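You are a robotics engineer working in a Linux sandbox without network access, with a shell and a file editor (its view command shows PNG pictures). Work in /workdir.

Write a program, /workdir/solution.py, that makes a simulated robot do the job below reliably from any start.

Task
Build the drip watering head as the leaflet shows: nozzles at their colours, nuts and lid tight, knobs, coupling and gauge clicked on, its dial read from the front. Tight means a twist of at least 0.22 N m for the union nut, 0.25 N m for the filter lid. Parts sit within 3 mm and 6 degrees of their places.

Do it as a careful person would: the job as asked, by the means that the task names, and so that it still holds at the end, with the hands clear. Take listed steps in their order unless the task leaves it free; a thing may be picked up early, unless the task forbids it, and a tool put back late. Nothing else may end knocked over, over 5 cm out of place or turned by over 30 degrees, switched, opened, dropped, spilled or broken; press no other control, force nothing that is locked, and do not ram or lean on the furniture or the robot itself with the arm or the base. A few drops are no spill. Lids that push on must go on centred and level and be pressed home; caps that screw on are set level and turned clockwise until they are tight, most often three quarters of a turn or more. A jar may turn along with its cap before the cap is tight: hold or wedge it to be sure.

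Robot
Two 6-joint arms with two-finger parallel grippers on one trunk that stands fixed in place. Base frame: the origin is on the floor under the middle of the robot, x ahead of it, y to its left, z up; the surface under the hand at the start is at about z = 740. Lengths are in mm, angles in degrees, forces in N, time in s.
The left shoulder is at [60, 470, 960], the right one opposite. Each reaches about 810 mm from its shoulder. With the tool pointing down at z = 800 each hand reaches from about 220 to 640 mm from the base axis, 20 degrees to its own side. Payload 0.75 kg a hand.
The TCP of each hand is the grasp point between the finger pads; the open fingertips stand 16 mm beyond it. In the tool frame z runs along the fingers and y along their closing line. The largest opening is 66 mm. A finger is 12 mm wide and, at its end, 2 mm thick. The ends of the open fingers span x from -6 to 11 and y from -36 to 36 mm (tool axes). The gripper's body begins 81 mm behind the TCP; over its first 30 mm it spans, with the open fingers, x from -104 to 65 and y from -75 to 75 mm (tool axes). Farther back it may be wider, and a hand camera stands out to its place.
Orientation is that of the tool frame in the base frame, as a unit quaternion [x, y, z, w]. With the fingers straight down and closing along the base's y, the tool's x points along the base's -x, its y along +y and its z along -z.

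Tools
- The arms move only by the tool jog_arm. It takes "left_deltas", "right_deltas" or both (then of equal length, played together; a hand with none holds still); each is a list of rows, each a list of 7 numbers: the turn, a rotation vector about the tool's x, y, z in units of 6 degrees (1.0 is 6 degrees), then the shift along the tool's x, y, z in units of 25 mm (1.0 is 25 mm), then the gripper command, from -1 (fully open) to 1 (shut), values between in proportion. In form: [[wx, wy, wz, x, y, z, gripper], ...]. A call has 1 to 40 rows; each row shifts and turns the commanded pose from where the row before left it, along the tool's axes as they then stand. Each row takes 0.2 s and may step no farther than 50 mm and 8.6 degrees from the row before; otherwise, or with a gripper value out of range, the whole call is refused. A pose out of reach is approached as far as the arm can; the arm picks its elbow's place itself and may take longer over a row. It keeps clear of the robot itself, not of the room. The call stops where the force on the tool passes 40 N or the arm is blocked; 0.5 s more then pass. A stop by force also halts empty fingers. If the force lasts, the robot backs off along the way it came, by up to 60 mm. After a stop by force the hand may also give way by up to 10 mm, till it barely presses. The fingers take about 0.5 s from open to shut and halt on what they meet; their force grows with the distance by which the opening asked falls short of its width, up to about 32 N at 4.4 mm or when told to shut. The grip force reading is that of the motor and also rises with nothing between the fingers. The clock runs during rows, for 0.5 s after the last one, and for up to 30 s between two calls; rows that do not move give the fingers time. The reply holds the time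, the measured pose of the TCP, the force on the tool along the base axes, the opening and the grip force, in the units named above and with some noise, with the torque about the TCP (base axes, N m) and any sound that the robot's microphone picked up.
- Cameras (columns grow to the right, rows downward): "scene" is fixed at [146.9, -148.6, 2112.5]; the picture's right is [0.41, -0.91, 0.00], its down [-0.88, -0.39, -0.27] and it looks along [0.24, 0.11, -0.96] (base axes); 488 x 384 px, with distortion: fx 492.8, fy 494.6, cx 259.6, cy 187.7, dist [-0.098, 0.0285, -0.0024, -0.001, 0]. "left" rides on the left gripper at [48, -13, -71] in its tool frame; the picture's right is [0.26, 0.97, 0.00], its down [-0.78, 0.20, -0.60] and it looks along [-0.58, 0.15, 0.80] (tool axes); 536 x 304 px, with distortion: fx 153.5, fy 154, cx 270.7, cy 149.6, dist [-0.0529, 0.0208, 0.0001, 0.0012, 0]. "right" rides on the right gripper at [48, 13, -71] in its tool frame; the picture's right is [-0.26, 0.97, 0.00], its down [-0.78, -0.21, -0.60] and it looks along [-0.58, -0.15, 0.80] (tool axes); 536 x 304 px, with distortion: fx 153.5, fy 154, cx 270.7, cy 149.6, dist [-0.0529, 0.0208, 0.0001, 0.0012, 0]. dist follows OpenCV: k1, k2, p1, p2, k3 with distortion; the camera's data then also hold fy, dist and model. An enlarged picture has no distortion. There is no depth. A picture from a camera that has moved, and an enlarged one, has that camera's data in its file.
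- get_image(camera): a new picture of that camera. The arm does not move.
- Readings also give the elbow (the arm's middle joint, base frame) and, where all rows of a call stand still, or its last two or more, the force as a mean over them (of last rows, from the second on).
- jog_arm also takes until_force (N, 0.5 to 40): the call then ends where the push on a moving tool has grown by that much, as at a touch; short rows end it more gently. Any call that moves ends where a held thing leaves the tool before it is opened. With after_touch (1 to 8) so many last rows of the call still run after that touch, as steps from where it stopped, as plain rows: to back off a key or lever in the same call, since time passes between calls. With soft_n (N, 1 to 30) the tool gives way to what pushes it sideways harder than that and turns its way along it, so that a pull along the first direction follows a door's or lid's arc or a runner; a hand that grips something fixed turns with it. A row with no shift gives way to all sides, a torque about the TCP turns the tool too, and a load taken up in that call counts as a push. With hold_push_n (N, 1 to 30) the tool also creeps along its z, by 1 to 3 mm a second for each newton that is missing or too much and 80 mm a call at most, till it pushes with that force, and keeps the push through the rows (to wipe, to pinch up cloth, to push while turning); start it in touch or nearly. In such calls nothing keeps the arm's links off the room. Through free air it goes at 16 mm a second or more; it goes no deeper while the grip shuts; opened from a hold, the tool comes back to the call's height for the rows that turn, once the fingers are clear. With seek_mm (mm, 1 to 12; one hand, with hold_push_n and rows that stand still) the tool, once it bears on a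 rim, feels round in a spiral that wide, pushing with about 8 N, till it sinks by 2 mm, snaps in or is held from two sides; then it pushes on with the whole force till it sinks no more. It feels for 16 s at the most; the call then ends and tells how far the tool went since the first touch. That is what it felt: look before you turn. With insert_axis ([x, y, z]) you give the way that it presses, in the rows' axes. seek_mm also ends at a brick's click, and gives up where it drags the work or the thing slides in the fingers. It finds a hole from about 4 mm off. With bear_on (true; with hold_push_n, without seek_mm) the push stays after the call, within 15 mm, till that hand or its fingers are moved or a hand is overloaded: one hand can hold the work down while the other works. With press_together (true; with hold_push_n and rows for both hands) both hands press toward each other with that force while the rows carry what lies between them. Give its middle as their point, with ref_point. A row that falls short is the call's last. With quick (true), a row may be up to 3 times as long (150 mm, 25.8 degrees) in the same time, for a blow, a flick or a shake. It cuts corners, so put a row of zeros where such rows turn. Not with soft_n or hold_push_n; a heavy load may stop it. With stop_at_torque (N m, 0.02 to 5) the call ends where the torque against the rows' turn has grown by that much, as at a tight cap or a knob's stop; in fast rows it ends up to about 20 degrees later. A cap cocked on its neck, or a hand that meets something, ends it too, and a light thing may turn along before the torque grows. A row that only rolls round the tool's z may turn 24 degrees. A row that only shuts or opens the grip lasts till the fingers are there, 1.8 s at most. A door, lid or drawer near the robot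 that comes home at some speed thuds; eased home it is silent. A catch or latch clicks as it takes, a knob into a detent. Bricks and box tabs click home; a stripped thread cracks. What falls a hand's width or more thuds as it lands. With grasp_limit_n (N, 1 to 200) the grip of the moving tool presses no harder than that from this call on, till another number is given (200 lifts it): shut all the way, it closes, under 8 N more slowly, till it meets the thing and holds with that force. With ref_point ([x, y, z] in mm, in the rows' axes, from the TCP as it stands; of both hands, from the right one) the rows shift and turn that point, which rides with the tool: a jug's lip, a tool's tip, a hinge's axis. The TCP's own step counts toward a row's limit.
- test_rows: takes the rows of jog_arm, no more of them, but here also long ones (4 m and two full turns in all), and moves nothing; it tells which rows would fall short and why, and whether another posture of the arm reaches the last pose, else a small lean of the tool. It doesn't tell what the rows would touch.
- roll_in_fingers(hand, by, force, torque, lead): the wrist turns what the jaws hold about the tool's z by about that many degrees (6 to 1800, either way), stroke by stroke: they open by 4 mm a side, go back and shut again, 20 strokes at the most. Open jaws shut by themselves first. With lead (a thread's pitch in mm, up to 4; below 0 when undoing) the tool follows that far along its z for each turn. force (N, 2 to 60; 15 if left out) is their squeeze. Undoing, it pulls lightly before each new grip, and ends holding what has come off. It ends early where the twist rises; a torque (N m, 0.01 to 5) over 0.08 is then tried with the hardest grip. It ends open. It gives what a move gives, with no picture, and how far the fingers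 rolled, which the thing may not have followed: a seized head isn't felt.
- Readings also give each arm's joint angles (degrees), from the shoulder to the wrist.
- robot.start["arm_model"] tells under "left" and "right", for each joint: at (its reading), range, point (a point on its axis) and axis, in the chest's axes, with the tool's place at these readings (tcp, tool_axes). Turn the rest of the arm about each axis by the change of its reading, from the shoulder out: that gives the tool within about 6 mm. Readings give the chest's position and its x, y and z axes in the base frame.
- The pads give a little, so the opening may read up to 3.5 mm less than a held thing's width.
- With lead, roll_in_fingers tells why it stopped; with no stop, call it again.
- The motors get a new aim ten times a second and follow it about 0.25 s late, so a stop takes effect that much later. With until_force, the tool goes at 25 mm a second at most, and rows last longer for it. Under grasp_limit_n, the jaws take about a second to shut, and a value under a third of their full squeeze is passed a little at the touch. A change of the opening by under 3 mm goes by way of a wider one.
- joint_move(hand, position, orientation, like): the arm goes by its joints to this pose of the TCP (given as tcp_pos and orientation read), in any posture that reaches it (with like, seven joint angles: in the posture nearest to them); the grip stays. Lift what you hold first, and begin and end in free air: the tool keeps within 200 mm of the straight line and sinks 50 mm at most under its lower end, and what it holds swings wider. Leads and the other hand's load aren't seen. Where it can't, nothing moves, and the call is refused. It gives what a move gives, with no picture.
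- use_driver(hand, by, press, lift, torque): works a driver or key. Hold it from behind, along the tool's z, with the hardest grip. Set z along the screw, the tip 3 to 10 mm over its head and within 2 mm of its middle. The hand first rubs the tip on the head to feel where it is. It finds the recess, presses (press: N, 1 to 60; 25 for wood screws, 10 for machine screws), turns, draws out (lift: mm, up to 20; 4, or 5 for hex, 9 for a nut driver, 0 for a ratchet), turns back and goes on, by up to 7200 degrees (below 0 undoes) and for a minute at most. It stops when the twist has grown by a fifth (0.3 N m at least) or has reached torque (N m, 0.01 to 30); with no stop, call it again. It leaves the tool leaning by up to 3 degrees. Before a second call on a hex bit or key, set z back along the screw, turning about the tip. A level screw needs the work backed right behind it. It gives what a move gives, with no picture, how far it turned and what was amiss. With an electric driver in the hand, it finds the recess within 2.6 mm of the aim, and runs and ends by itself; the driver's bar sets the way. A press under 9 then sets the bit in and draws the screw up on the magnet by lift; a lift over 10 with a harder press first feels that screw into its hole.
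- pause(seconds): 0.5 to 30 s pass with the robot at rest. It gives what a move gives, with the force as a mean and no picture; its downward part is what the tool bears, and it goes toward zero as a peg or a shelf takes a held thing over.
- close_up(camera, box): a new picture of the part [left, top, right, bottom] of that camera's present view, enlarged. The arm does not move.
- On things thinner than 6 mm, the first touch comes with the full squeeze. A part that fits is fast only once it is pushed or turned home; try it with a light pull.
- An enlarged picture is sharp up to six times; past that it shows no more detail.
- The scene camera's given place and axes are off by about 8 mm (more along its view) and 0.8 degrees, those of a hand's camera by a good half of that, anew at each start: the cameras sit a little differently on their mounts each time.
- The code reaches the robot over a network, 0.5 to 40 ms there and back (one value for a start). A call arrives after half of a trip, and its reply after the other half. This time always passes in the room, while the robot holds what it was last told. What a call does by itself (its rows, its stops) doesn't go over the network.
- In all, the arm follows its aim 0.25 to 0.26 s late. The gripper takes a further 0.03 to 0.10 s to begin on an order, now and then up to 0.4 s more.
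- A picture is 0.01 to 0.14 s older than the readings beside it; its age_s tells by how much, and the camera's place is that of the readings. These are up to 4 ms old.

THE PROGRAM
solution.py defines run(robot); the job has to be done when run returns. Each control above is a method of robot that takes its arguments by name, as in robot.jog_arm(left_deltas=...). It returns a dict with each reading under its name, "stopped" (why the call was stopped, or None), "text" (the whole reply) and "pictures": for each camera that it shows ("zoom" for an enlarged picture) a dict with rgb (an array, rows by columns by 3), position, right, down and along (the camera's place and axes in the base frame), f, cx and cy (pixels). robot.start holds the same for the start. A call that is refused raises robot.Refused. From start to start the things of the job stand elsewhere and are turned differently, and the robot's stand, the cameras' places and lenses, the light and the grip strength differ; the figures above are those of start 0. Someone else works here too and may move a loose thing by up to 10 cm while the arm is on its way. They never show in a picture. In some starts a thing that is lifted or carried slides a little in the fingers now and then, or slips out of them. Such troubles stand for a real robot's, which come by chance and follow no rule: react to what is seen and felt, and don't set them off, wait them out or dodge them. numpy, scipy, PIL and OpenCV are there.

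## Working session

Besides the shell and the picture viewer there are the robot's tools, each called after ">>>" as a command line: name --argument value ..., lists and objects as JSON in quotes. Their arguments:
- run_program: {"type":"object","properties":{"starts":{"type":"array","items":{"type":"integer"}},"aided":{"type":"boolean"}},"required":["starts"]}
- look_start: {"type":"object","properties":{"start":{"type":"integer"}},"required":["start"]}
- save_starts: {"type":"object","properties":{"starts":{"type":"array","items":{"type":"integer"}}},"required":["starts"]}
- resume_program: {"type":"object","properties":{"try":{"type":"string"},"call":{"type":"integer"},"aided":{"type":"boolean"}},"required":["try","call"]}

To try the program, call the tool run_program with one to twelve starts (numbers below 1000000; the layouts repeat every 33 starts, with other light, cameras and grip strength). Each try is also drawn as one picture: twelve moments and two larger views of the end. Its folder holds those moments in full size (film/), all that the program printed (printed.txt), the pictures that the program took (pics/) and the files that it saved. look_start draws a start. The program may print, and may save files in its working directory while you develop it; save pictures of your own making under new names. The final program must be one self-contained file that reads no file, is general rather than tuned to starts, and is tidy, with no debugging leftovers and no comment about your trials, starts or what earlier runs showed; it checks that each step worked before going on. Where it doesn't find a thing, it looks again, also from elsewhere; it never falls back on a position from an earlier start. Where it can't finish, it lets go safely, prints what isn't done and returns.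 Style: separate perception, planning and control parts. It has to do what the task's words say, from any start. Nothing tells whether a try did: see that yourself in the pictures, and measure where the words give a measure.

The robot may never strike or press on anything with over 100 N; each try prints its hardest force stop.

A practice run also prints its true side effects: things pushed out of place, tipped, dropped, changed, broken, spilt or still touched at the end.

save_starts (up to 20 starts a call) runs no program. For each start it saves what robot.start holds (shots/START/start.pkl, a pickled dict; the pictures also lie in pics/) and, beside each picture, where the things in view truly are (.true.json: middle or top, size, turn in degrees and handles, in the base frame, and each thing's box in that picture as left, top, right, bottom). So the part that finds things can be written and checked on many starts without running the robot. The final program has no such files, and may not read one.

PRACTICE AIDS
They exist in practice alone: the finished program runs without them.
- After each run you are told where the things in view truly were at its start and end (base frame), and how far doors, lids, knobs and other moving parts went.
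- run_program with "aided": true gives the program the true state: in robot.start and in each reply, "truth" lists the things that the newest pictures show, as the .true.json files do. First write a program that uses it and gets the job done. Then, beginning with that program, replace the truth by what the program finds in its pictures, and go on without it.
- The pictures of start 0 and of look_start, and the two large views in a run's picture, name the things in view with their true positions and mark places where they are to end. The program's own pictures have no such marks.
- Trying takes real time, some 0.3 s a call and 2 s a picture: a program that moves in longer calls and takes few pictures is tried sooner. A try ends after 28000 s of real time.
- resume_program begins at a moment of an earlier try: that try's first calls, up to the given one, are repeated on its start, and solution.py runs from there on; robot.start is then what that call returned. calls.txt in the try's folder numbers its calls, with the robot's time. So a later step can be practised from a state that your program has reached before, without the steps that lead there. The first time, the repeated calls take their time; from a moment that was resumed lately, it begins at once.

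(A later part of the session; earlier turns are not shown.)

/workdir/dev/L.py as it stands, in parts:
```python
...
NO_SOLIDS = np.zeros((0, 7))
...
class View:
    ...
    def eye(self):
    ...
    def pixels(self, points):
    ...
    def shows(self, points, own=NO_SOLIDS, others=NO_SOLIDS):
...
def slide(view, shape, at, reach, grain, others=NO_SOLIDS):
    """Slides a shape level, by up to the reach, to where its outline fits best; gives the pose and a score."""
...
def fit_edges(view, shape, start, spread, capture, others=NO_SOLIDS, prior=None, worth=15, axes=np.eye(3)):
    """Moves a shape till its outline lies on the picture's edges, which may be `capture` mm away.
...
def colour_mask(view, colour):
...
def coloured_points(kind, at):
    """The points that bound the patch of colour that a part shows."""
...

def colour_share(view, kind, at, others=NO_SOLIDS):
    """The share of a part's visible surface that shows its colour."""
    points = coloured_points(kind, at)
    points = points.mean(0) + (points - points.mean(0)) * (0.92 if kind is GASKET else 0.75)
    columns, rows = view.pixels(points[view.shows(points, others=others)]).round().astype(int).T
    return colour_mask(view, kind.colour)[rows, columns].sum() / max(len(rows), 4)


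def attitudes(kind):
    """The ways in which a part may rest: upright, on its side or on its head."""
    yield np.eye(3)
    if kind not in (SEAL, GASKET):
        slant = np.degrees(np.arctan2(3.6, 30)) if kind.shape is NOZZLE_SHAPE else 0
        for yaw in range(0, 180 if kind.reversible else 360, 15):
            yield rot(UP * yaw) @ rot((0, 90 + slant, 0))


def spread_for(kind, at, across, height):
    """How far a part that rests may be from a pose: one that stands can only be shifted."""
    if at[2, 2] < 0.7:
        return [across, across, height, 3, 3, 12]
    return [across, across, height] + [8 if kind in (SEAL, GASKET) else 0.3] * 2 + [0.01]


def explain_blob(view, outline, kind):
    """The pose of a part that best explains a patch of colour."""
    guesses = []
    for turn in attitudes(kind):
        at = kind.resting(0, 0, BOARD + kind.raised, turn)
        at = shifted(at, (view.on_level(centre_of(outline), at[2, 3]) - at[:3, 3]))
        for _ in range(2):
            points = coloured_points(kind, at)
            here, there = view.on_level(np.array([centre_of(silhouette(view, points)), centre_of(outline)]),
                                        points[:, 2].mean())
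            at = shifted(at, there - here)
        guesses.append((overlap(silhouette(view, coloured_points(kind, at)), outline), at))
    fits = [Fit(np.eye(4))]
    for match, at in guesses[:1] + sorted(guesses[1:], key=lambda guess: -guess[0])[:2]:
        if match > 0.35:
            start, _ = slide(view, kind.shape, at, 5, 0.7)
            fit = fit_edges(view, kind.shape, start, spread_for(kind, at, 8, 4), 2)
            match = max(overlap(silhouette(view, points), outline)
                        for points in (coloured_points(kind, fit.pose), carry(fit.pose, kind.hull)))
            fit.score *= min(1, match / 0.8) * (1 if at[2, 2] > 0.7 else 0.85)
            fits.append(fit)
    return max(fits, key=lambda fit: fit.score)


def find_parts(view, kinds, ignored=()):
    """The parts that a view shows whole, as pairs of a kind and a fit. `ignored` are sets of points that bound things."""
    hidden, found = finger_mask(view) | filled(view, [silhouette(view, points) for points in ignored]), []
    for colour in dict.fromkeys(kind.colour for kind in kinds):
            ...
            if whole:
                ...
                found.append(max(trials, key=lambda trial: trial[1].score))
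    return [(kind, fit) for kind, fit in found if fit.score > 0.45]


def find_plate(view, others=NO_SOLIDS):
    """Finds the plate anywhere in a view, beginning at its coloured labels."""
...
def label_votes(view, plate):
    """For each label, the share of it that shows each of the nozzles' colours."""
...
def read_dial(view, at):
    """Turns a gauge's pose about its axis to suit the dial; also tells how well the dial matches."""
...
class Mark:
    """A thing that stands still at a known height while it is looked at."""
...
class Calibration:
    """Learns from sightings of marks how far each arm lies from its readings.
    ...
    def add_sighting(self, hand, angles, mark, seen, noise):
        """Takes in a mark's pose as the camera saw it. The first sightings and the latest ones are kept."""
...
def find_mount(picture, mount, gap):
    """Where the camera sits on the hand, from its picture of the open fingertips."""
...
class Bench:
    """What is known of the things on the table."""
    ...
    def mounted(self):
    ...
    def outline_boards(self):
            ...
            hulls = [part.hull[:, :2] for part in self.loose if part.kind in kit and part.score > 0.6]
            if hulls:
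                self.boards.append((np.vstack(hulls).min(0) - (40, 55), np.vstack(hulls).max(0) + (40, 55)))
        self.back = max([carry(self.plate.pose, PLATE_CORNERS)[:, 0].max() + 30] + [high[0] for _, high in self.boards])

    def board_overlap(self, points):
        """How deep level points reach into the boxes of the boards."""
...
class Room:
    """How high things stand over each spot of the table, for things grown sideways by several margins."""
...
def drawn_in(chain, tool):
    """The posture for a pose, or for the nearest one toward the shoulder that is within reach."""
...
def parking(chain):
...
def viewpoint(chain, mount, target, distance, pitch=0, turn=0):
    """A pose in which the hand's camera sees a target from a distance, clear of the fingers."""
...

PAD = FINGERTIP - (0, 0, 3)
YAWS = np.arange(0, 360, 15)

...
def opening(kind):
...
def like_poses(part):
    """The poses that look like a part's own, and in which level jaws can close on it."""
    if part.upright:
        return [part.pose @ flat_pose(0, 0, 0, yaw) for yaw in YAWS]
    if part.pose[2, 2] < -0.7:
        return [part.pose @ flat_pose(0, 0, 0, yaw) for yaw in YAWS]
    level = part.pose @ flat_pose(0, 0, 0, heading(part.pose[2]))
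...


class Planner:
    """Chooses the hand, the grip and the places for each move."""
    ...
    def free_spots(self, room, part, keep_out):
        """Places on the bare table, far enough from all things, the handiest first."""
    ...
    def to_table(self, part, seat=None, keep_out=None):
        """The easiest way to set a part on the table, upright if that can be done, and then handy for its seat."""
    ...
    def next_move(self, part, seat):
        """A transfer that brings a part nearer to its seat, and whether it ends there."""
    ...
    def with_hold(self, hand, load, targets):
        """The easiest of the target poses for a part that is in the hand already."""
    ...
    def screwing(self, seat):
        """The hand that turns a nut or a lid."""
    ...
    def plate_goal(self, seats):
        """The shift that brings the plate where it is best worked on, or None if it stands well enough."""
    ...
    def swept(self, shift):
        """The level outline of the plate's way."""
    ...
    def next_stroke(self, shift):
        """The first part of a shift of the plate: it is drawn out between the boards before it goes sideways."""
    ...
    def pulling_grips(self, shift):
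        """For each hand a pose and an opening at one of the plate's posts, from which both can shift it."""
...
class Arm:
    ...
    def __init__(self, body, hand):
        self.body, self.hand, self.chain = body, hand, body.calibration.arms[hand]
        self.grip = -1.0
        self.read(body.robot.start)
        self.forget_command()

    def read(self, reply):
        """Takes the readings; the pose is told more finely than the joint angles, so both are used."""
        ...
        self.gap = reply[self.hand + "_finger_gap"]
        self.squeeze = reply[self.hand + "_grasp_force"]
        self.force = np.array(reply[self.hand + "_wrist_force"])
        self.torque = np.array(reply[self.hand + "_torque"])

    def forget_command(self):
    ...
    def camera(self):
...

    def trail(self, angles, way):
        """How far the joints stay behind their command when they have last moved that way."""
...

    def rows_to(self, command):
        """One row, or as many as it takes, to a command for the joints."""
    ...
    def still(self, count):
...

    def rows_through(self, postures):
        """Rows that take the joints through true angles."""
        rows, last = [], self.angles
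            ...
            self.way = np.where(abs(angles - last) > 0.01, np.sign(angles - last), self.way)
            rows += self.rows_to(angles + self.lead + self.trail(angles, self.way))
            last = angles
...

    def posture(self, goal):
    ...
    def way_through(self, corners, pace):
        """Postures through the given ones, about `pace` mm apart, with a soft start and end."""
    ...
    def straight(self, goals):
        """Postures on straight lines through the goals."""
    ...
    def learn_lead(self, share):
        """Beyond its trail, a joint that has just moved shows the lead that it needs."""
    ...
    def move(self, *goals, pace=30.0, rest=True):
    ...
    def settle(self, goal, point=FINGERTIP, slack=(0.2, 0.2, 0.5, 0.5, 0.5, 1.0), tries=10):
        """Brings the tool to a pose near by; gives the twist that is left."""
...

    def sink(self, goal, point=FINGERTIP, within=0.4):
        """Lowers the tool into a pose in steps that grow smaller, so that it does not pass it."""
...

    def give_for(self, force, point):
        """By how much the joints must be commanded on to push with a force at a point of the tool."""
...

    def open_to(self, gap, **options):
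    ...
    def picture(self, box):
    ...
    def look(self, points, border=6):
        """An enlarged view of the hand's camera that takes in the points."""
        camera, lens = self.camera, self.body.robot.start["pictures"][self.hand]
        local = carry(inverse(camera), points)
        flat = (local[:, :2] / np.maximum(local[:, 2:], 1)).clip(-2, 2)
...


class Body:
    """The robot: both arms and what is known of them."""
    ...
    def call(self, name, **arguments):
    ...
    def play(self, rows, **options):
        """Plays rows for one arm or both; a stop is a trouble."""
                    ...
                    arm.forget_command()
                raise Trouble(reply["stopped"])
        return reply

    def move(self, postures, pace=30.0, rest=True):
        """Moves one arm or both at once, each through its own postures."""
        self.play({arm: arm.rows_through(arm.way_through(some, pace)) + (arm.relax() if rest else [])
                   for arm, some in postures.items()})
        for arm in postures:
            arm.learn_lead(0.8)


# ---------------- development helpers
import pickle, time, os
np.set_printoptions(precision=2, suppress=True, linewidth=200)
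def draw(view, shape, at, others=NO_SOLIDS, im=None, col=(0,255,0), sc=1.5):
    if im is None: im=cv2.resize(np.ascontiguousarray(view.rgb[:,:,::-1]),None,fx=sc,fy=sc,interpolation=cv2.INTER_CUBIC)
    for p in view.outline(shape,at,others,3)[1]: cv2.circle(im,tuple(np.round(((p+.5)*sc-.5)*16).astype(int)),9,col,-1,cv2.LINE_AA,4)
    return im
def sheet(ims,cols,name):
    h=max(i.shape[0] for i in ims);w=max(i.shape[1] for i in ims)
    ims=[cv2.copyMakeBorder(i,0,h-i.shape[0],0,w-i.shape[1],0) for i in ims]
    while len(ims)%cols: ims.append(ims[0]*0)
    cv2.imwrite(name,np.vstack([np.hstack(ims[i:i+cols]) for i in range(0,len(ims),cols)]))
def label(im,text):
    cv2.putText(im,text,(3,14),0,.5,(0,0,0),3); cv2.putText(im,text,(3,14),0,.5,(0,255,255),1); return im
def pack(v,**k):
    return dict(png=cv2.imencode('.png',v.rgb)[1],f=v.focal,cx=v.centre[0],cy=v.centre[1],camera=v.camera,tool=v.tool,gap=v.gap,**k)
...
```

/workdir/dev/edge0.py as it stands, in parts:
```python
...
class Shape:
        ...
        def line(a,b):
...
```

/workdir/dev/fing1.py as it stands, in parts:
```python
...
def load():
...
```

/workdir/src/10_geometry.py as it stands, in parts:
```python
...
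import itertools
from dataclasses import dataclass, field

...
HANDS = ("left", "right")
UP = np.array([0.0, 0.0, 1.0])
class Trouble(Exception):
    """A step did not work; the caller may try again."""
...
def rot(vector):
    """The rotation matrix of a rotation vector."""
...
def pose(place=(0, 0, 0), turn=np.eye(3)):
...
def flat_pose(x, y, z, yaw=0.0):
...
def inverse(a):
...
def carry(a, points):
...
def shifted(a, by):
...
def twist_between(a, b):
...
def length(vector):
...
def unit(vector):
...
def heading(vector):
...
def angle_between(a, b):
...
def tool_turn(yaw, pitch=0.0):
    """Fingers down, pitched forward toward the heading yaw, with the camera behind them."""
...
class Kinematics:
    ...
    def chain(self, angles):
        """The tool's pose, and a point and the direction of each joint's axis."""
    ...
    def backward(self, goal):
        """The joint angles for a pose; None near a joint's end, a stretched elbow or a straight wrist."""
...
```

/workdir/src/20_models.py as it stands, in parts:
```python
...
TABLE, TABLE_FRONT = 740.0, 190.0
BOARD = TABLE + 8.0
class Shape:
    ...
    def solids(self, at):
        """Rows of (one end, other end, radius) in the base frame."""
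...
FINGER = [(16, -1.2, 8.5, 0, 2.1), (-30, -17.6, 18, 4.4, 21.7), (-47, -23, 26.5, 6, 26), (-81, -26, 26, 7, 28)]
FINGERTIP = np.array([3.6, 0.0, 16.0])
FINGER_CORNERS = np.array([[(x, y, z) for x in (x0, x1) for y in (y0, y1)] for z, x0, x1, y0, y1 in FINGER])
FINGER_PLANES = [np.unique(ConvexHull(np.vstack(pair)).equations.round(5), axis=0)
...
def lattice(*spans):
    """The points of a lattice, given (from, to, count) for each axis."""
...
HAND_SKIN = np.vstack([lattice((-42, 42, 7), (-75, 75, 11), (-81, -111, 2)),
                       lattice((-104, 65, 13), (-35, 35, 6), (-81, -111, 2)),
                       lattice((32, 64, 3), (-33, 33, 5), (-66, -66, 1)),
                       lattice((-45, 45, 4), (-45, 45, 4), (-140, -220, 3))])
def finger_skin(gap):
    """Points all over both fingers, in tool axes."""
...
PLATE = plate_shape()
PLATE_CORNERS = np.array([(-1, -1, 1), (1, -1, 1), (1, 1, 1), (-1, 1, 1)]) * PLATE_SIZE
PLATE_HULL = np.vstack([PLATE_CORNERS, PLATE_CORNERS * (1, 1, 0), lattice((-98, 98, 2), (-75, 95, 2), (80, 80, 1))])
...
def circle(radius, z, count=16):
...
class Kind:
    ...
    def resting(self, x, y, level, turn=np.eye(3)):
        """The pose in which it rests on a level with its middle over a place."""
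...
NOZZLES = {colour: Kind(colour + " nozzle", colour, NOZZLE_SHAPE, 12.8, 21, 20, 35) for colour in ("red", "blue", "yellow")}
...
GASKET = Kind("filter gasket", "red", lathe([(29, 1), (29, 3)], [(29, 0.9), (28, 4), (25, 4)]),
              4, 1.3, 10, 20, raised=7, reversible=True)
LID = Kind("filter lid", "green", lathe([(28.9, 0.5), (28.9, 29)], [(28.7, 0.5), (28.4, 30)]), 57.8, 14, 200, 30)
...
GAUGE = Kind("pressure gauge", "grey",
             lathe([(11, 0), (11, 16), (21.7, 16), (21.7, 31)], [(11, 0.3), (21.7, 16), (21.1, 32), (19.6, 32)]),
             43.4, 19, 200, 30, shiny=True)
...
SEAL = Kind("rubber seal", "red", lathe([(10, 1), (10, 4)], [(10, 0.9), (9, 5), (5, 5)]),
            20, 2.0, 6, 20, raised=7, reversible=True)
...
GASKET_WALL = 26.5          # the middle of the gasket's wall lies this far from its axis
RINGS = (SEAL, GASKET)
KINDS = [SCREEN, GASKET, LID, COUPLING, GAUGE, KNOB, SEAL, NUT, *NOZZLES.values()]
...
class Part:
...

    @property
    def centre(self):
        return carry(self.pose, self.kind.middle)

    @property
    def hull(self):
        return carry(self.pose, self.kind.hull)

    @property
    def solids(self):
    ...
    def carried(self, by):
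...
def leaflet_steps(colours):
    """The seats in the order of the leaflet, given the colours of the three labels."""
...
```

```bash
cd /workdir && python3 - <<'E'
p='src/50_planning.py'; s=open(p).read()
s=s.replace('''            if hulls:
                self.boards.append((np.vstack(hulls).min(0) - (40, 55), np.vstack(hulls).max(0) + (40, 55)))
''','''            if hulls:
                low, high = np.vstack(hulls).min(0) - (40, 55), np.vstack(hulls).max(0) + (40, 55)
                outward = np.array([0, 300 * np.sign(low[1] + high[1])])
                self.boards.append((np.minimum(low, low + outward), np.maximum(high, high + outward)))
''')
s=s.replace('''    if part.upright:
        return [part.pose @ flat_pose(0, 0, 0, yaw) for yaw in YAWS]
    if part.pose[2, 2] < -0.7:
''','''    if abs(part.pose[2, 2]) > 0.7:
''')
open(p,'w').write(s)

p='src/60_control.py'; s=open(p).read()
s=s.replace('''        self.grip = -1.0
        self.read(body.robot.start)
''','''        self.lens = body.robot.start["pictures"][hand]
        self.grip, self.load, self.load_gap = -1.0, None, 0.0      # the load is a part in the tool's frame
        self.read(body.robot.start)
''')
s=s.replace('''        self.squeeze = reply[self.hand + "_grasp_force"]
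        self.force = np.array(reply[self.hand + "_wrist_force"])
        self.torque = np.array(reply[self.hand + "_torque"])
''','')
s=s.replace('''    def trail(self, angles, way):''','''    @property
    def held(self):
        return self.load.carried(self.tool)

    @property
    def holding(self):
        return self.load is not None and self.gap > max(self.load_gap - 6, 0.4 * self.load_gap)

    def trail(self, angles, way):''')
s=s.replace('''    def rows_through(self, postures):
        """Rows that take the joints through true angles."""''','''    def rows_through(self, postures, give=0):
        """Rows that take the joints through true angles."""''')
s=s.replace("rows += self.rows_to(angles + self.lead + self.trail(angles, self.way))","rows += self.rows_to(angles + self.lead + self.trail(angles, self.way) + give)")
i=s.index("    def sink(self"); j=s.index("    def give_for")
s=s[:i]+'''    def creep(self, goal, push=0.0, point=FINGERTIP):
        """One slow move to a pose near by, where it may meet something; `push` is a further force downward."""
        postures = self.way_through([self.posture(goal)], 4)
        return self.body.play({self: self.rows_through(postures, self.give_for(-push * UP, point))})

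    def sink(self, goal, point=FINGERTIP):
        """Lowers the tool into a pose without passing it, and presses little if something is in the way."""
        aim = 2.5
        for _ in range(4):
            above = carry(self.tool, point)[2] - carry(goal, point)[2]
            if above < 0.5:
                break
            aim = aim if above > aim + 3 else max(min(0, aim - 0.7 * above), -1.5)
            self.creep(shifted(goal, UP * aim))

    def ease(self):
        """Rows that take all strain off the arm where it stands."""
        self.way = np.zeros(6)
        command = self.angles + self.lead + self.trail(self.angles, self.way)
        return self.rows_to((self.command + command) / 2) + self.rows_to(command)

    def roll(self, by, step, **options):
        """Turns the last joint clockwise as seen from above; tells whether it went all the way."""
        count = int(np.ceil(abs(by) / step))
        self.command = self.command + np.eye(6)[5] * by
        rows = [[0, 0, by / count / 6, 0, 0, 0, self.grip]] * count
        stopped = self.body.call("jog_arm", **{self.hand + "_deltas": rows}, **options)["stopped"]
        if stopped:
            self.command = self.angles + self.lead + self.trail(self.angles, 0)
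        return not stopped

'''+s[j:]
s=s.replace('''        camera, lens = self.camera, self.body.robot.start["pictures"][self.hand]
''','''        camera, lens = self.camera, self.lens
''')
s=s.replace('''        for arm in postures:
            arm.learn_lead(0.8)
''','''        for arm in postures:
            arm.learn_lead(0.8)

    def travel(self, goals, room):
        """Takes hands over all things into their poses; a hand with no goal goes out of the way first."""
        for arm in self.arms.values():
            if arm not in goals and length((arm.tool - parking(arm.chain))[:3, 3]) > 40:
                self.move({arm: self.way(arm, parking(arm.chain), room)})
        self.move({arm: self.way(arm, goal, room) for arm, goal in goals.items()},
                  pace=22 if any(arm.load for arm in goals) else 32)

    @staticmethod
    def way(arm, goal, room):
        skin = np.vstack([finger_skin(arm.gap)[::3], HAND_SKIN[::2]] + ([arm.load.hull] if arm.load else []))
        return room.way(arm.chain, arm.tool, goal, skin)

    def park(self, room):
        self.travel({arm: parking(arm.chain) for arm in self.arms.values()}, room)
''')
s=s.replace('''                raise Trouble(reply["stopped"])
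        return reply''','''                raise Trouble(reply["stopped"])
        for arm in rows:
            if arm.load and not arm.holding:
                raise Trouble(f"the {arm.load.kind.name} slipped out of the hand")
        return reply''')
open(p,'w').write(s)

p='src/35_finding.py'; s=open(p).read()
s=s.replace("if kind not in (SEAL, GASKET):","if kind not in RINGS:").replace("8 if kind in (SEAL, GASKET) else","8 if kind in RINGS else")
s=s.replace('''            fit.score *= min(1, match / 0.8) * (1 if at[2, 2] > 0.7 else 0.85)
''','''            fit.score *= min(1, match / 0.8) * (1 if at[2, 2] > 0.7 else 0.85)
            if kind in RINGS:
                fit.score *= 1 - 0.5 * share_of(view, kind.colour, carry(fit.pose, circle(1.5, kind.height, 6)))
''')
s=s.replace('''def colour_share(view, kind, at, others=NO_SOLIDS):
    """The share of a part's visible surface that shows its colour."""
    points = coloured_points(kind, at)
    points = points.mean(0) + (points - points.mean(0)) * (0.92 if kind is GASKET else 0.75)
    columns, rows = view.pixels(points[view.shows(points, others=others)]).round().astype(int).T
    return colour_mask(view, kind.colour)[rows, columns].sum() / max(len(rows), 4)
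''','''def share_of(view, colour, points, others=NO_SOLIDS):
    """The share of the visible points that show a colour."""
    columns, rows = view.pixels(points[view.shows(points, others=others)]).round().astype(int).T
    return colour_mask(view, colour)[rows, columns].sum() / max(len(rows), 4)


def colour_share(view, kind, at, others=NO_SOLIDS):
    """The share of a part's visible surface that shows its colour."""
    points = coloured_points(kind, at)
    return share_of(view, kind.colour, points.mean(0) + (points - points.mean(0)) * (0.92 if kind is GASKET else 0.75), others)
''')
s=s.replace('''    return [(kind, fit) for kind, fit in found if fit.score > 0.45]
''','''    return [Part(kind, fit.pose, fit.score) for kind, fit in found if fit.score > 0.45]


def fit_resting(view, part, reach, others):
    """Finds a part again that rests within a reach of where it was."""
    kind, start = part.kind, part.pose
    if reach > 4:
        start, _ = slide(view, kind.shape, start, reach, 0.7, others)
    fit = fit_edges(view, kind.shape, start, spread_for(kind, start, 8, 6), 2, others)
    fit.score *= min(1, colour_share(view, kind, fit.pose, others) / 0.6)
    return fit


def fit_held(view, load):
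    """Finds a part between the fingers, also where it has slid or swung in them."""
    kind, at, pad = load.kind, view.tool @ load.pose, carry(view.tool, PAD)
    forward = unit(np.cross(view.tool[:3, 1], at[:3, 2]))
    axes = np.column_stack([forward, np.cross(at[:3, 2], forward), at[:3, 2]])
    droop = 3 if kind is GASKET else 1.5
    fits = [fit_edges(view, kind.shape, at, [2, 1, 2, droop, 2.5, 0.01], 1.5, worth=30, axes=axes)]
    if fits[0].score < 0.7:
        for x, z, swung in itertools.product((-4, 0, 4), (0, -5), (-12, 0, 12)):
            start = pose(pad + axes @ (x, 0, z), rot(axes[:, 1] * swung)) @ pose(-pad) @ at
            fits.append(fit_edges(view, kind.shape, start, [4, 1, 4, droop, 8, 0.01], 2.5, worth=30, axes=axes))
            fits[-1].score -= 0.06
    for fit in fits:
        fit.score *= min(1, colour_share(view, kind, fit.pose) / 0.5)
    return max(fits, key=lambda fit: fit.score)


def fit_plate(view, guess, reach, others):
    """Finds the plate again within a reach of where it was."""
    if reach < 6:
        return fit_edges(view, PLATE, guess, [4, 4, 3, 0.7, 0.7, 1], reach, others, worth=60)
    turned = [slide(view, PLATE, guess @ flat_pose(0, 0, 0, yaw), reach, 2.5, others) for yaw in range(-9, 10, 3)]
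    return fit_edges(view, PLATE, max(turned, key=lambda trial: trial[1])[0], [30, 30, 20, 5, 5, 8], 7, others, worth=60)
''')
s=s.replace('''"""The parts that a view shows whole, as pairs of a kind and a fit. `ignored` are sets of points that bound things."""''','''"""The parts that a view shows whole. `ignored` are sets of points that bound other things."""''')
open(p,'w').write(s)
p='src/50_planning.py'; s=open(p).read()
s=s.replace("PAD = FINGERTIP - (0, 0, 3)\n","")
open(p,'w').write(s)
p='src/20_models.py'; s=open(p).read()
s=s.replace("FINGERTIP = np.array([3.6, 0.0, 16.0])\n","FINGERTIP, PAD = np.array([3.6, 0.0, 16.0]), np.array([3.6, 0.0, 13.0])\n")
open(p,'w').write(s)
E
cat > src/70_lookout.py <<'E'


# ======================================================================================
# Control: taking the cameras where they are needed
# ======================================================================================

def around(centre, radius, below, above):
    return np.vstack([circle(radius, z, 8) for z in (-below, above)]) + centre


class Lookout:
    """Keeps the bench and the calibration up to date."""

    def __init__(self, body, bench):
        self.body, self.bench, self.calibration = body, bench, body.calibration
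        self.votes = np.zeros((3, 3))

    def arm_for(self, point):
        return min(self.body.arms.values(), key=lambda arm: length(point - arm.chain.shoulder))

    def go_and_look(self, arm, target, distance, width, pitch=0, turn=0):
        """A view of the given half width of a target, from a distance."""
        goal = viewpoint(arm.chain, self.calibration.mount(arm.hand), target, distance, pitch, turn)
        self.body.travel({arm: goal}, Room(self.bench))
        return arm.look(target + np.outer((-width, width), arm.camera[:3, 0]), border=0)

    def obstacles(self, arm, without=None):
        return np.vstack([self.bench.solids(without)] + ([arm.held.solids] if arm.load else []))

    # --- The plate --------------------------------------------------------------------

    def take_plate(self, arm, view, fit, fresh):
        """Takes in a sighting of the plate; `fresh` if it may have moved since the last one."""
        if fresh:
            self.bench.plate = Mark(*fit.pose[:2, 3], TABLE, heading(fit.pose[:, 0]))
        seen = inverse(view.camera) @ fit.pose
        self.calibration.add_sighting(arm.hand, arm.angles, self.bench.plate, seen, Calibration.PLATE_NOISE)
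        return arm.camera @ seen

    def see_plate(self, arm, view, fresh=False):
        """The plate's pose as a close view shows it."""
        others = self.obstacles(arm)
        fit = fit_plate(view, self.bench.plate.pose, 2.5, others)
        if fit.score < 0.68:
            wider = [fit_plate(view, self.bench.plate.pose, reach, others) for reach in (5, 25)]
            fit = max([fit] + [fit_plate(view, trial.pose, 2.5, others) for trial in wider], key=lambda fit: fit.score)
        if fit.score < 0.55 or fit.points < 60:
            raise Trouble("the plate is not seen where it was")
        jump = length(carry(fit.pose, PLATE_CORNERS) - carry(self.bench.plate.pose, PLATE_CORNERS)).min()
        return self.take_plate(arm, view, fit, fresh or jump > 4)

    def locate_plate(self, arm=None):
        """Looks for the plate where it was, and then all over the table."""
        known = self.bench.plate
        targets = [(known.x, known.y)] if known else []
        targets += [(470, 20), (580, 20), (340, 20), (470, 180), (470, -150), (300, 180), (300, -150)]
        for turn, (x, y) in itertools.product((0, 30), targets):
            target = np.array([x, y, TABLE + 25])
            looker = arm if arm and not turn else self.arm_for(target)
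            view = self.go_and_look(looker, target, 440, 310, 10, turn)
            others = self.obstacles(looker)
            fits = [find_plate(view, others)] + ([fit_plate(view, known.pose, 40, others)] if known else [])
            fit = max(fits, key=lambda fit: fit.score)
            if fit.score > 0.72 and fit.points > 150:
                self.bench.plate = Mark(*fit.pose[:2, 3], TABLE, heading(fit.pose[:, 0]))
                return
        raise Trouble("the plate is not to be found")

    def sight_plate(self, arm, views):
        """Looks at the whole plate from several sides, which teaches the arm where it is; gives how many views were good."""
        good = 0
        for distance, pitch, turn in views:
            view = self.go_and_look(arm, self.bench.plate.pose[:3, 3] + 30 * UP, distance, 240, pitch, turn)
            fit = fit_plate(view, self.bench.plate.pose, 50, self.obstacles(arm))
            fit = fit_plate(view, fit.pose, 2.5, self.obstacles(arm))
            if fit.score > 0.72:
                self.votes += label_votes(view, fit.pose)
                self.take_plate(arm, view, fit, fresh=False)
                good += 1
        return good

    def calibrate(self):
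        """Finds each camera on its hand, and each arm's errors."""
        for arm in self.body.arms.values():
            for _ in range(3):
                if arm.hand == HANDS[0] or self.bench.plate is None:
                    self.locate_plate(arm)
                self.body.travel({arm: viewpoint(arm.chain, self.calibration.mount(arm.hand), np.array([330, 0, TABLE]), 380)},
                                 Room(self.bench))
                mount, score = find_mount(arm.picture([170, 80, 370, 200]), self.calibration.mounts[arm.hand], arm.gap)
                self.calibration.mounts[arm.hand] = mount
                if self.sight_plate(arm, [(380, 25, 0), (300, 20, -30), (280, 30, 25), (260, 12, 0)]) >= 3:
                    break
            else:
                raise Trouble(f"the {arm.hand} camera does not show the plate well")

    def label_colours(self):
        orders = itertools.permutations(range(3))
        return [list(NOZZLES)[k] for k in max(orders, key=lambda order: self.votes[range(3), order].sum())]

    # --- The loose parts --------------------------------------------------------------

    def take_parts(self, view):
        """Takes in the parts that a view shows; of two in one place the better seen one stays."""
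        bench = self.bench
        found = find_parts(view, KINDS, [carry(bench.plate.pose, PLATE_HULL)] + [part.hull for part in bench.mounted()])
        old = [part for part in bench.loose
               if not view.shows(part.hull).all() or colour_share(view, part.kind, part.pose) > 0.1]
        bench.loose = []
        for part in sorted(old + found, key=lambda part: -part.score):
            apart = (length((part.centre - other.centre)[:2]) > max(0.8 * (part.kind.radius + other.kind.radius), 20)
                     for other in bench.loose)
            if all(apart) and part.centre[0] < bench.back + 60:
                bench.loose.append(part)

    def search(self, wanted, near):
        """Looks over the table, outward from a place, till the wanted kinds of parts are all known."""
        def missing():
            return Counter(wanted) - Counter(part.kind for part in self.bench.loose if part.score > 0.62)

        for part in self.bench.loose:
            part.score = min(part.score, 0.7)
        for pitch, turn in ((5, 0), (20, 35)):
            cells = lattice((220, 730, 18), (-570, 570, 39), (BOARD + 10, BOARD + 10, 1))
            cells = cells[np.argsort(length((cells - near)[:, :2]) + 400 * (cells[:, 1] * near[1] < -60 * abs(near[1])))]
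            while len(cells) and missing():
                target = cells[(abs(cells - cells[0])[:, :2] < (130, 220)).all(1)].mean(0) / 2 + cells[0] / 2
                arm = self.arm_for(target)
                view = self.go_and_look(arm, target, 360, 250, pitch, turn - 0.5 * heading(target - arm.chain.shoulder))
                self.take_parts(view)
                covered = np.all([view.shows(cells + offset) for offset in around(0, 42, 10, 30)], axis=0)
                cells = cells[~covered & (length(cells - cells[0]) > 40)]
        return not missing()

    def see_part(self, arm, part, reach):
        """Brings a part's pose up to date from where the hand stands; tells whether it was found."""
        view = arm.look(around(part.centre, part.kind.radius + reach, *[part.kind.height / 2] * 2))
        fit = fit_resting(view, part, reach, np.vstack([self.obstacles(arm, part), PLATE.solids(self.bench.plate.pose)]))
        if fit.score > 0.5:
            part.pose, part.score = fit.pose, max(part.score, fit.score)
            if part.kind is GAUGE and part.upright:
                part.pose = read_dial(view, part.pose)[0]
        return fit.score > 0.5

    def see_held(self, arm, view=None):
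        view = view or arm.look(around(arm.held.centre, arm.load.kind.radius + 6, *[arm.load.kind.height / 2 + 4] * 2))
        fit = fit_held(view, arm.load)
        if fit.score < 0.4:
            raise Trouble(f"the {arm.load.kind.name} is not seen between the fingers")
        arm.load.pose = inverse(view.tool) @ (read_dial(view, fit.pose)[0] if arm.load.kind is GAUGE else fit.pose)

    def see_seated(self, arm, seat):
        """The pose, in the plate's frame, of the part on a seat, and how well it is seen."""
        kind, at = seat.kind, self.bench.plate.pose @ seat.at(seat.home)
        view = arm.look(around(carry(at, kind.middle), 50, 25, kind.height / 2 + 5))
        self.bench.loose.append(stand_in := Part(kind, at))
        try:
            plate = self.see_plate(arm, view)
        finally:
            self.bench.loose.remove(stand_in)
        view.camera = arm.camera
        fit = fit_edges(view, kind.shape, plate @ seat.at(seat.home), [2, 2, 5, 4, 4, 0.01], 3,
                        np.vstack([self.bench.solids()]), worth=30)
        return inverse(plate) @ fit.pose, fit.score, view, plate
E
cat > src/80_skills.py <<'E'


# ======================================================================================
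# Control: what the hands do
# ======================================================================================

def heard_snap(reply):
    return any(line.startswith("heard") and ("snap" in line or "click" in line) for line in reply["text"].split("\n"))


class Hands:
    """Takes parts, puts them on and fastens them."""

    FINE = (0.3, 0.3, 1.5, 1, 1, 2)
    PECKS = [(0, 0), (0, 0), (0.9, 0), (-0.9, 0), (0, 0.9), (0, -0.9), (1.2, 1.2), (-1.2, -1.2), (1.2, -1.2), (-1.2, 1.2)]

    def __init__(self, body, bench, lookout, planner):
        self.body, self.bench, self.lookout, self.planner = body, bench, lookout, planner

    def travel(self, arm, goal):
        self.body.travel({arm: goal}, Room(self.bench))

    # --- Taking and putting down ------------------------------------------------------

    def approach(self, part, transfer):
        """Brings the open hand over a part; tells whether the part is as the transfer expects it."""
        arm, before = self.body.arms[transfer.hand], part.pose
        tool = transfer.source @ inverse(transfer.hold)
        arm.grip = 1 - (66 if part.kind is GASKET else opening(part.kind)) / 33
        self.travel(arm, shifted(tool, UP * (part.hull[:, 2].max() + 40 - carry(tool, FINGERTIP)[2])))
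        if not self.lookout.see_part(arm, part, 24):
            self.bench.loose.remove(part)
            self.lookout.take_parts(arm.look(around(part.centre, 110, 0, 0)))
            return False
        change = twist_between(before, part.pose)
        return length(change[:3]) < 8 and length(change[3:]) < 5

    def push_gasket(self, arm, part, grasp, side):
        """Pushes the gasket against the boss of its holder, which leaves room for a finger on one side."""
        def centred():
            return shifted(grasp(), -side * (GASKET_WALL + 0.8) * part.pose[:3, 1] - 0.8 * UP)

        arm.move(shifted(centred(), 10 * UP), pace=15)
        self.lookout.see_part(arm, part, 4)
        arm.settle(shifted(centred(), 7 * UP), slack=(0.6, 0.6, 2, 1, 1, 2), tries=4)
        arm.sink(centred())
        out = side * part.pose[:3, 1]
        arm.creep(shifted(centred(), 9.5 * out))
        arm.move(shifted(centred(), 5 * out), shifted(centred(), 5 * out + 10 * UP), pace=6)
        part.pose = shifted(part.pose, 2 * out)

    def pick(self, part, transfer):
        arm, kind = self.body.arms[transfer.hand], part.kind
        part.pose, twist = transfer.source, inverse(part.pose) @ transfer.source

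        def grasp():
            return part.pose @ inverse(transfer.hold)

        def look(reach):
            before = part.pose
            if not self.lookout.see_part(arm, part, reach):
                raise Trouble(f"the {kind.name} is not seen any more")
            part.pose = pose(part.pose[:3, 3], before[:3, :3] if kind is not GASKET else part.pose[:3, :3])

        side = np.sign(inverse(transfer.hold)[1, 3])
        if kind is GASKET and angle_between(part.pose[:3, 2], UP) < 6:
            self.push_gasket(arm, part, grasp, side)
        arm.grip = 1 - opening(kind) / 33
        clear = max(part.hull[:, 2].max() - carry(grasp(), FINGERTIP)[2], 0)
        arm.move(shifted(grasp(), UP * (clear + 8)), pace=15)
        look(6)
        arm.settle(shifted(grasp(), UP * (clear + 5)), slack=self.FINE if kind in RINGS else (0.7, 0.7, 2, 1, 1, 2), tries=5)
        arm.sink(grasp())
        hold = inverse(arm.tool) @ part.pose @ (inverse(twist) if kind is GAUGE else np.eye(4))
        arm.open_to(0, grasp_limit_n=kind.squeeze)
        self.body.call("pause", seconds=0.5)
        if not kind.grip_width - 4.5 < arm.gap < kind.grip_width + 2.5 or arm.gap < 2:
            raise Trouble(f"the fingers closed to {arm.gap:.0f} mm on the {kind.name}")
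        hold[1, 3] = np.sign(hold[1, 3]) * GASKET_WALL if kind is GASKET else 0
        self.bench.loose.remove(part)
        arm.load, arm.load_gap = Part(kind, hold), arm.gap
        arm.move(shifted(arm.tool, 22 * UP), pace=6)
        self.lookout.see_held(arm)

    def let_go(self, arm):
        """Opens the fingers a little and lifts them clear of the part."""
        part, arm.load = arm.held, None
        self.body.play({arm: arm.ease()})
        arm.open_to(min(66, arm.load_gap + (6.5 if part.kind is GASKET else 9)))
        clear = part.hull[:, 2].max() - carry(arm.tool, FINGERTIP)[2]
        arm.move(shifted(arm.tool, UP * (clear + 22)), pace=10)
        return part

    def put_down(self, arm, target):
        """Sets the part that is in the hand on the table."""
        def tool():
            return target @ inverse(arm.load.pose)

        self.travel(arm, shifted(tool(), 25 * UP))
        self.lookout.see_held(arm)
        arm.move(shifted(tool(), 8 * UP), pace=10)
        arm.settle(shifted(tool(), 7 * UP), arm.load.pose[:3, 3], slack=(3, 3, 2, 0.8, 0.8, 3), tries=3)
        for depth in (-4, -2, 0, 2, 4, 6, 8):
            arm.creep(shifted(tool(), -depth * UP))
            if arm.held.pose[2, 3] > target[2, 3] - depth + 2:
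                break
        part = self.let_go(arm)
        self.bench.loose.append(part)

    # --- Putting on -------------------------------------------------------------------

    def lower(self, arm, seat, base):
        """Takes the held part down an upright line through `base`; tells whether it got to its rest."""
        def height():
            return arm.held.pose[2, 3] - base[2, 3]

        def aim(z, push=0.0):
            return arm.creep(shifted(base, UP * z) @ inverse(arm.load.pose), push, arm.load.pose[:3, 3])

        if seat.kind in RINGS:
            arm.sink(shifted(base, UP * seat.rest) @ inverse(arm.load.pose), arm.load.pose[:3, 3])
            return height() < seat.rim + 2
        push, clicks = 0, seat.fastening == "click"
        for _ in range(40):
            was = height()
            step = 2.5 if clicks else np.clip((was - seat.rest) / 2, 2.5, 9)
            if heard_snap(aim(max(was - (1 if push else step), seat.rest - 3), push)) and clicks:
                return True
            gained = was - height()
            push += 3 if gained < 0.8 else -min(push, 3) if gained > 2.5 else 0
            if push > (3 if not clicks else 9 if height() > seat.rim - 3 else 24) or height() < seat.rest - 4:
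                break
        return height() < (seat.rim - 5 if clicks else min((seat.rim + seat.rest) / 2, seat.rest + 4))

    def insert(self, arm, seat, target):
        """Puts the part that is in the hand on its seat."""
        yaw = 0 if seat.kind is GAUGE else heading((inverse(self.bench.plate.pose) @ target)[:, 0])
        plate = self.bench.plate.pose

        def tool(z, offset=(0, 0)):
            return plate @ pose((*offset, 0)) @ seat.at(z, yaw) @ inverse(arm.load.pose)

        def look(radius, fresh=False):
            rim = carry(self.bench.plate.pose, (seat.x, seat.y, min(seat.rim, 80)))
            view = arm.look(np.vstack([around(rim, radius, 25, 5), arm.held.hull]))
            self.lookout.see_held(arm, view)
            return self.lookout.see_plate(arm, view, fresh)

        self.travel(arm, tool(seat.rim + 25))
        plate = look(65, fresh=True)
        for offset in self.PECKS:
            arm.move(tool(seat.rim + 5), pace=10)
            plate = look(42)
            arm.settle(tool(seat.rim + 3.5, offset), arm.load.pose[:3, 3], slack=self.FINE, tries=7)
            if self.lower(arm, seat, plate @ pose((*offset, 0)) @ seat.at(0, yaw)):
                return self.let_go(arm)
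            self.body.play({arm: arm.ease()})
        raise Trouble(f"the {seat.kind.name} does not go on")

    # --- Screwing ---------------------------------------------------------------------

    def screw(self, seat):
        """Turns a nut or a lid clockwise, stroke by stroke, till it is tight; gives the degrees that this took."""
        arm, gap = self.body.arms[self.planner.screwing(seat)], min(66, seat.kind.grip_width + 12)
        tips, plate = seat.home + (9 if seat.kind is LID else -1.5), self.bench.plate.pose

        def tool(z, roll=-150):
            place = carry(plate, (seat.x, seat.y, z + FINGERTIP[2]))
            return pose(place, tool_turn(heading(place - arm.chain.shoulder) - roll))

        arm.grip = 1 - gap / 33
        self.travel(arm, tool(seat.rest + 50, -150))
        plate = self.lookout.see_plate(arm, arm.look(around(carry(plate, (seat.x, seat.y, 55)), 65, 25, 5)), fresh=True)
        arm.move(tool(seat.rest + seat.kind.height + 5), pace=15)
        plate = self.lookout.see_plate(arm, arm.look(around(carry(plate, (seat.x, seat.y, 55)), 50, 25, 5)))
        arm.settle(tool(seat.rest + seat.kind.height + 3), (0, 0, 16), slack=(0.5, 0.5, 2, 0.7, 0.7, 3), tries=5)
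        arm.sink(tool(tips))
        turned = 0
        for _ in range(6):
            arm.settle(tool(tips), (0, 0, 16), slack=(0.4, 0.4, 1.5, 0.7, 0.7, 5), tries=4)
            arm.open_to(0, grasp_limit_n=200)
            if abs(arm.gap - seat.kind.grip_width) > 3.5:
                raise Trouble(f"the fingers closed to {arm.gap:.0f} mm on the {seat.kind.name}")
            begin = arm.angles[5]
            tight = self.stroke(arm)
            turned += arm.angles[5] - begin
            self.body.play({arm: arm.ease()})
            arm.open_to(gap)
            if tight:
                break
            arm.roll(-150 - arm.angles[5], 22)
        arm.move(shifted(arm.tool, UP * (seat.home + seat.kind.height + 22 - tips)), pace=10)
        if not tight:
            raise Trouble(f"the {seat.kind.name} does not get tight")
        return arm, turned

    @staticmethod
    def stroke(arm):
        """One stroke of the wrist; tells whether it ended in a firm twist, which shows in how far the wrist lags."""
        slack = arm.command[5] - arm.angles[5]
        while arm.angles[5] < 145:
            if arm.roll(150 - arm.angles[5], 10, stop_at_torque=0.18) and arm.command[5] - arm.angles[5] - slack < 1.3:
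                return False
            lags = [0, 0]
            while len(lags) < 11 and lags[-1] < 3.3 and (len(lags) < 5 or lags[-1] > 1.3) and arm.command[5] < 170:
                arm.roll(2, 2)
                lags.append(arm.command[5] - arm.angles[5])
            if max(lags[-3:]) > 1.75:
                return True
        return False

    # --- Shifting the plate -----------------------------------------------------------

    def drag(self, shift):
        """Both hands take a post of the plate each and slide it over the table."""
        grips = {self.body.arms[hand]: grip for hand, grip in self.planner.pulling_grips(shift).items()}
        tools, planned = {}, self.bench.plate.pose
        for arm, (_, gap) in grips.items():
            arm.grip = 1 - gap / 33
        self.body.travel({arm: shifted(tool, 70 * UP) for arm, (tool, _) in grips.items()}, Room(self.bench))
        for arm, (tool, _) in grips.items():
            view = arm.look(around(carry(tool, FINGERTIP), 70, 10, 30))
            tools[arm] = self.lookout.see_plate(arm, view, fresh=not tools) @ inverse(planned) @ tool
            if length((tools[arm] - tool)[:3, 3]) > 20:
                raise Trouble("the plate has moved")
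        self.body.move({arm: arm.straight([shifted(tool, 42 * UP)]) for arm, tool in tools.items()}, pace=15)
        for arm, tool in tools.items():
            arm.settle(shifted(tool, 40 * UP), slack=(0.8, 0.8, 3, 2, 2, 3), tries=3)
            arm.sink(tool)
            arm.grip = 1.0
        self.body.play({arm: arm.still(5) for arm in tools}, grasp_limit_n=200)
        try:
            self.pull(list(tools), shift)
        finally:
            for arm in tools:
                arm.lead = np.zeros(6)
            self.body.play({arm: arm.ease() for arm in tools})
            for arm, (_, gap) in grips.items():
                arm.grip = 1 - gap / 33
            self.body.play({arm: arm.still(3) for arm in tools})
            self.body.move({arm: [drawn_in(arm.chain, shifted(arm.tool, z * UP)) for z in (15, 35, 75)] for arm in tools}, pace=12)

    def pull(self, arms, shift):
        """The arms learn from step to step by how much they must lead; a slight lift eases the plate."""
        starts, plate = {arm: arm.tool for arm in arms}, self.bench.plate
        count = int(length(shift) / 18) + 1
        for arm in arms:
            arm.lead += arm.give_for(3 * UP, FINGERTIP)
        for share in np.r_[np.arange(1, count + 1) / count, 1]:
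            if min(arm.gap for arm in arms) < 20:
                break
            self.body.move({arm: [arm.posture(shifted(starts[arm], share * shift))] for arm in arms}, pace=8, rest=False)
            x, y, _ = np.mean([(arm.tool - starts[arm])[:3, 3] for arm in arms], axis=0)
            self.bench.plate = Mark(plate.x + x, plate.y + y, TABLE, plate.yaw)
E
cat > src/90_job.py <<'E'


# ======================================================================================
# The job
# ======================================================================================

class Job:
    def __init__(self, robot):
        self.body, self.bench = Body(robot), Bench()
        self.planner = Planner(self.bench, self.body.calibration.arms)
        self.lookout = Lookout(self.body, self.bench)
        self.hands = Hands(self.body, self.bench, self.lookout, self.planner)
        self.seats = leaflet_steps(list(NOZZLES))

    @property
    def open_seats(self):
        return [seat for seat in self.seats if seat not in self.bench.seated]

    def get_ready(self):
        self.body.park(Room(self.bench))
        self.lookout.calibrate()
        self.seats = leaflet_steps(self.lookout.label_colours())
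        self.lookout.search([seat.kind for seat in self.seats], self.bench.plate.pose[:3, 3] - (0, 200, 0))
        self.bench.outline_boards()

    def find(self, kind):
        """A loose part of a kind: of those that are well seen, the nearest one to the robot."""
        if not any(part.kind is kind for part in self.bench.loose):
            self.lookout.search([kind], self.bench.plate.pose[:3, 3])
        parts = [part for part in self.bench.loose if part.kind is kind]
        if not parts:
            raise Trouble(f"no {kind.name} is to be found")
        return min(parts, key=lambda part: length(part.centre[:2]) + 1000 * (part.score < 0.62))

    def bring(self, seat):
        """Takes a part to its seat, by way of the table where one grip does not do."""
        for _ in range(8):
            part = self.find(seat.kind)
            transfer, last = self.planner.next_move(part, seat)
            before = part.pose
            if self.hands.approach(part, transfer):
                transfer.source = part.pose @ inverse(before) @ transfer.source
                arm = self.body.arms[transfer.hand]
                self.hands.pick(part, transfer)
                if last:
                    self.hands.insert(arm, seat, transfer.target)
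                    return arm
                self.hands.put_down(arm, transfer.target)
        raise Trouble(f"the {seat.kind.name} cannot be brought to its place")

    def clear_away(self, part, keep_out):
        transfer, before = self.planner.to_table(part, keep_out=keep_out), part.pose
        if transfer.cost == np.inf:
            raise Trouble(f"the {part.kind.name} cannot be taken out of the plate's way")
        if self.hands.approach(part, transfer):
            transfer.source = part.pose @ inverse(before) @ transfer.source
            self.hands.pick(part, transfer)
            self.hands.put_down(self.body.arms[transfer.hand], transfer.target)

    def place_plate(self):
        """Slides the plate to where the hands reach all that is left to do."""
        for _ in range(10):
            shift = self.planner.plate_goal(self.open_seats)
            if shift is None:
                return
            way = self.planner.swept(shift)
            blocking = [part for part in self.bench.loose
                        if cv2.pointPolygonTest(way, tuple(part.centre[:2]), True) > -part.kind.radius - 15]
            if blocking:
                self.clear_away(blocking[0], way)
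            else:
                self.hands.drag(self.planner.next_stroke(shift))
                self.body.park(Room(self.bench))
                self.lookout.locate_plate()
                for arm in self.body.arms.values():
                    self.lookout.sight_plate(arm, [(270, 15, 0)])

    def fill(self, seat):
        arm = self.bring(seat)
        if seat.fastening == "screw":
            self.bench.loose.append(part := Part(seat.kind, self.bench.plate.pose @ seat.at(seat.rest)))
            try:
                arm, turned = self.hands.screw(seat)
            finally:
                self.bench.loose.remove(part)
        self.lookout.see_seated(arm, seat)
        self.bench.seated.append(seat)

    def recover(self):
        """Gets the hands free and clear, and looks at the plate again."""
        for arm in self.body.arms.values():
            if arm.load and not arm.holding:
                arm.load = None
            self.body.play({arm: arm.ease()})
            if not arm.load:
                arm.open_to(min(66, arm.gap + 12))
            if arm.tool[2, 3] < TABLE + 140:
                self.body.move({arm: [drawn_in(arm.chain, shifted(arm.tool, z * UP)) for z in (15, 35, 60)]}, pace=10)
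        for arm in self.body.arms.values():
            if arm.load:
                spots = self.planner.free_spots(Room(self.bench), arm.held, None)
                targets = [arm.load.kind.resting(x, y, TABLE, rot(UP * yaw)) for x, y, _ in spots for yaw in YAWS]
                self.hands.put_down(arm, self.planner.with_hold(arm.hand, arm.load, targets))
        self.lookout.locate_plate()

    def attempt(self, step, *arguments):
        for _ in range(4):
            try:
                step(*arguments)
                return True
            except Trouble as trouble:
                print("Trouble:", trouble)
            try:
                self.recover()
            except Trouble as trouble:
                print("Trouble:", trouble)
        return False

    def build(self):
        for seat in self.open_seats:
            if not (self.attempt(self.place_plate) and self.attempt(self.fill, seat)):
                break

    def run(self):
        if self.attempt(self.get_ready):
            self.build()
        self.body.park(Room(self.bench))
        for seat in self.open_seats:
            print("Not done:", seat.kind.name)


def run(robot):
    Job(robot).run()
E
sed -i 's/^from dataclasses import dataclass, field/from collections import Counter\nfrom dataclasses import dataclass, field/' src/10_geometry.py
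python3 - <<'E'
import sys; sys.path.insert(0,'/workdir/dev')
from L import *
st=pickle.load(open('/workdir/shots/0/start.pkl','rb')); c=Calibration(st)
for h in HANDS:
    ch=c.arms[h]; p=np.array([330,0,810.]); 
    for r in (-150,0,150):
        T=pose(p,tool_turn(heading(p-ch.shoulder)-r)); q=ch.backward(T); print(h,r,q, ch.chain(q)[2][5]@T[:3,2])
E
```

```text
left -150 [ 60.13  47.73  63.35   0.02  68.88 149.94] -0.9999996664001369
left 0 [60.13 47.76 63.3  -0.   68.99 -0.05] -0.9999996665604365
left 150 [  60.13   47.73   63.36   -0.03   68.87 -150.04] -0.999999666382178
right -150 [  60.15   47.7    63.42   -0.03   68.84 -150.02] 0.9999996967706424
right 0 [60.13 47.77 63.29 -0.   68.99 -0.05] 0.9999996967650802
right 150 [ 60.13  47.69  63.43   0.02  68.84 149.94] 0.9999996967440026
```

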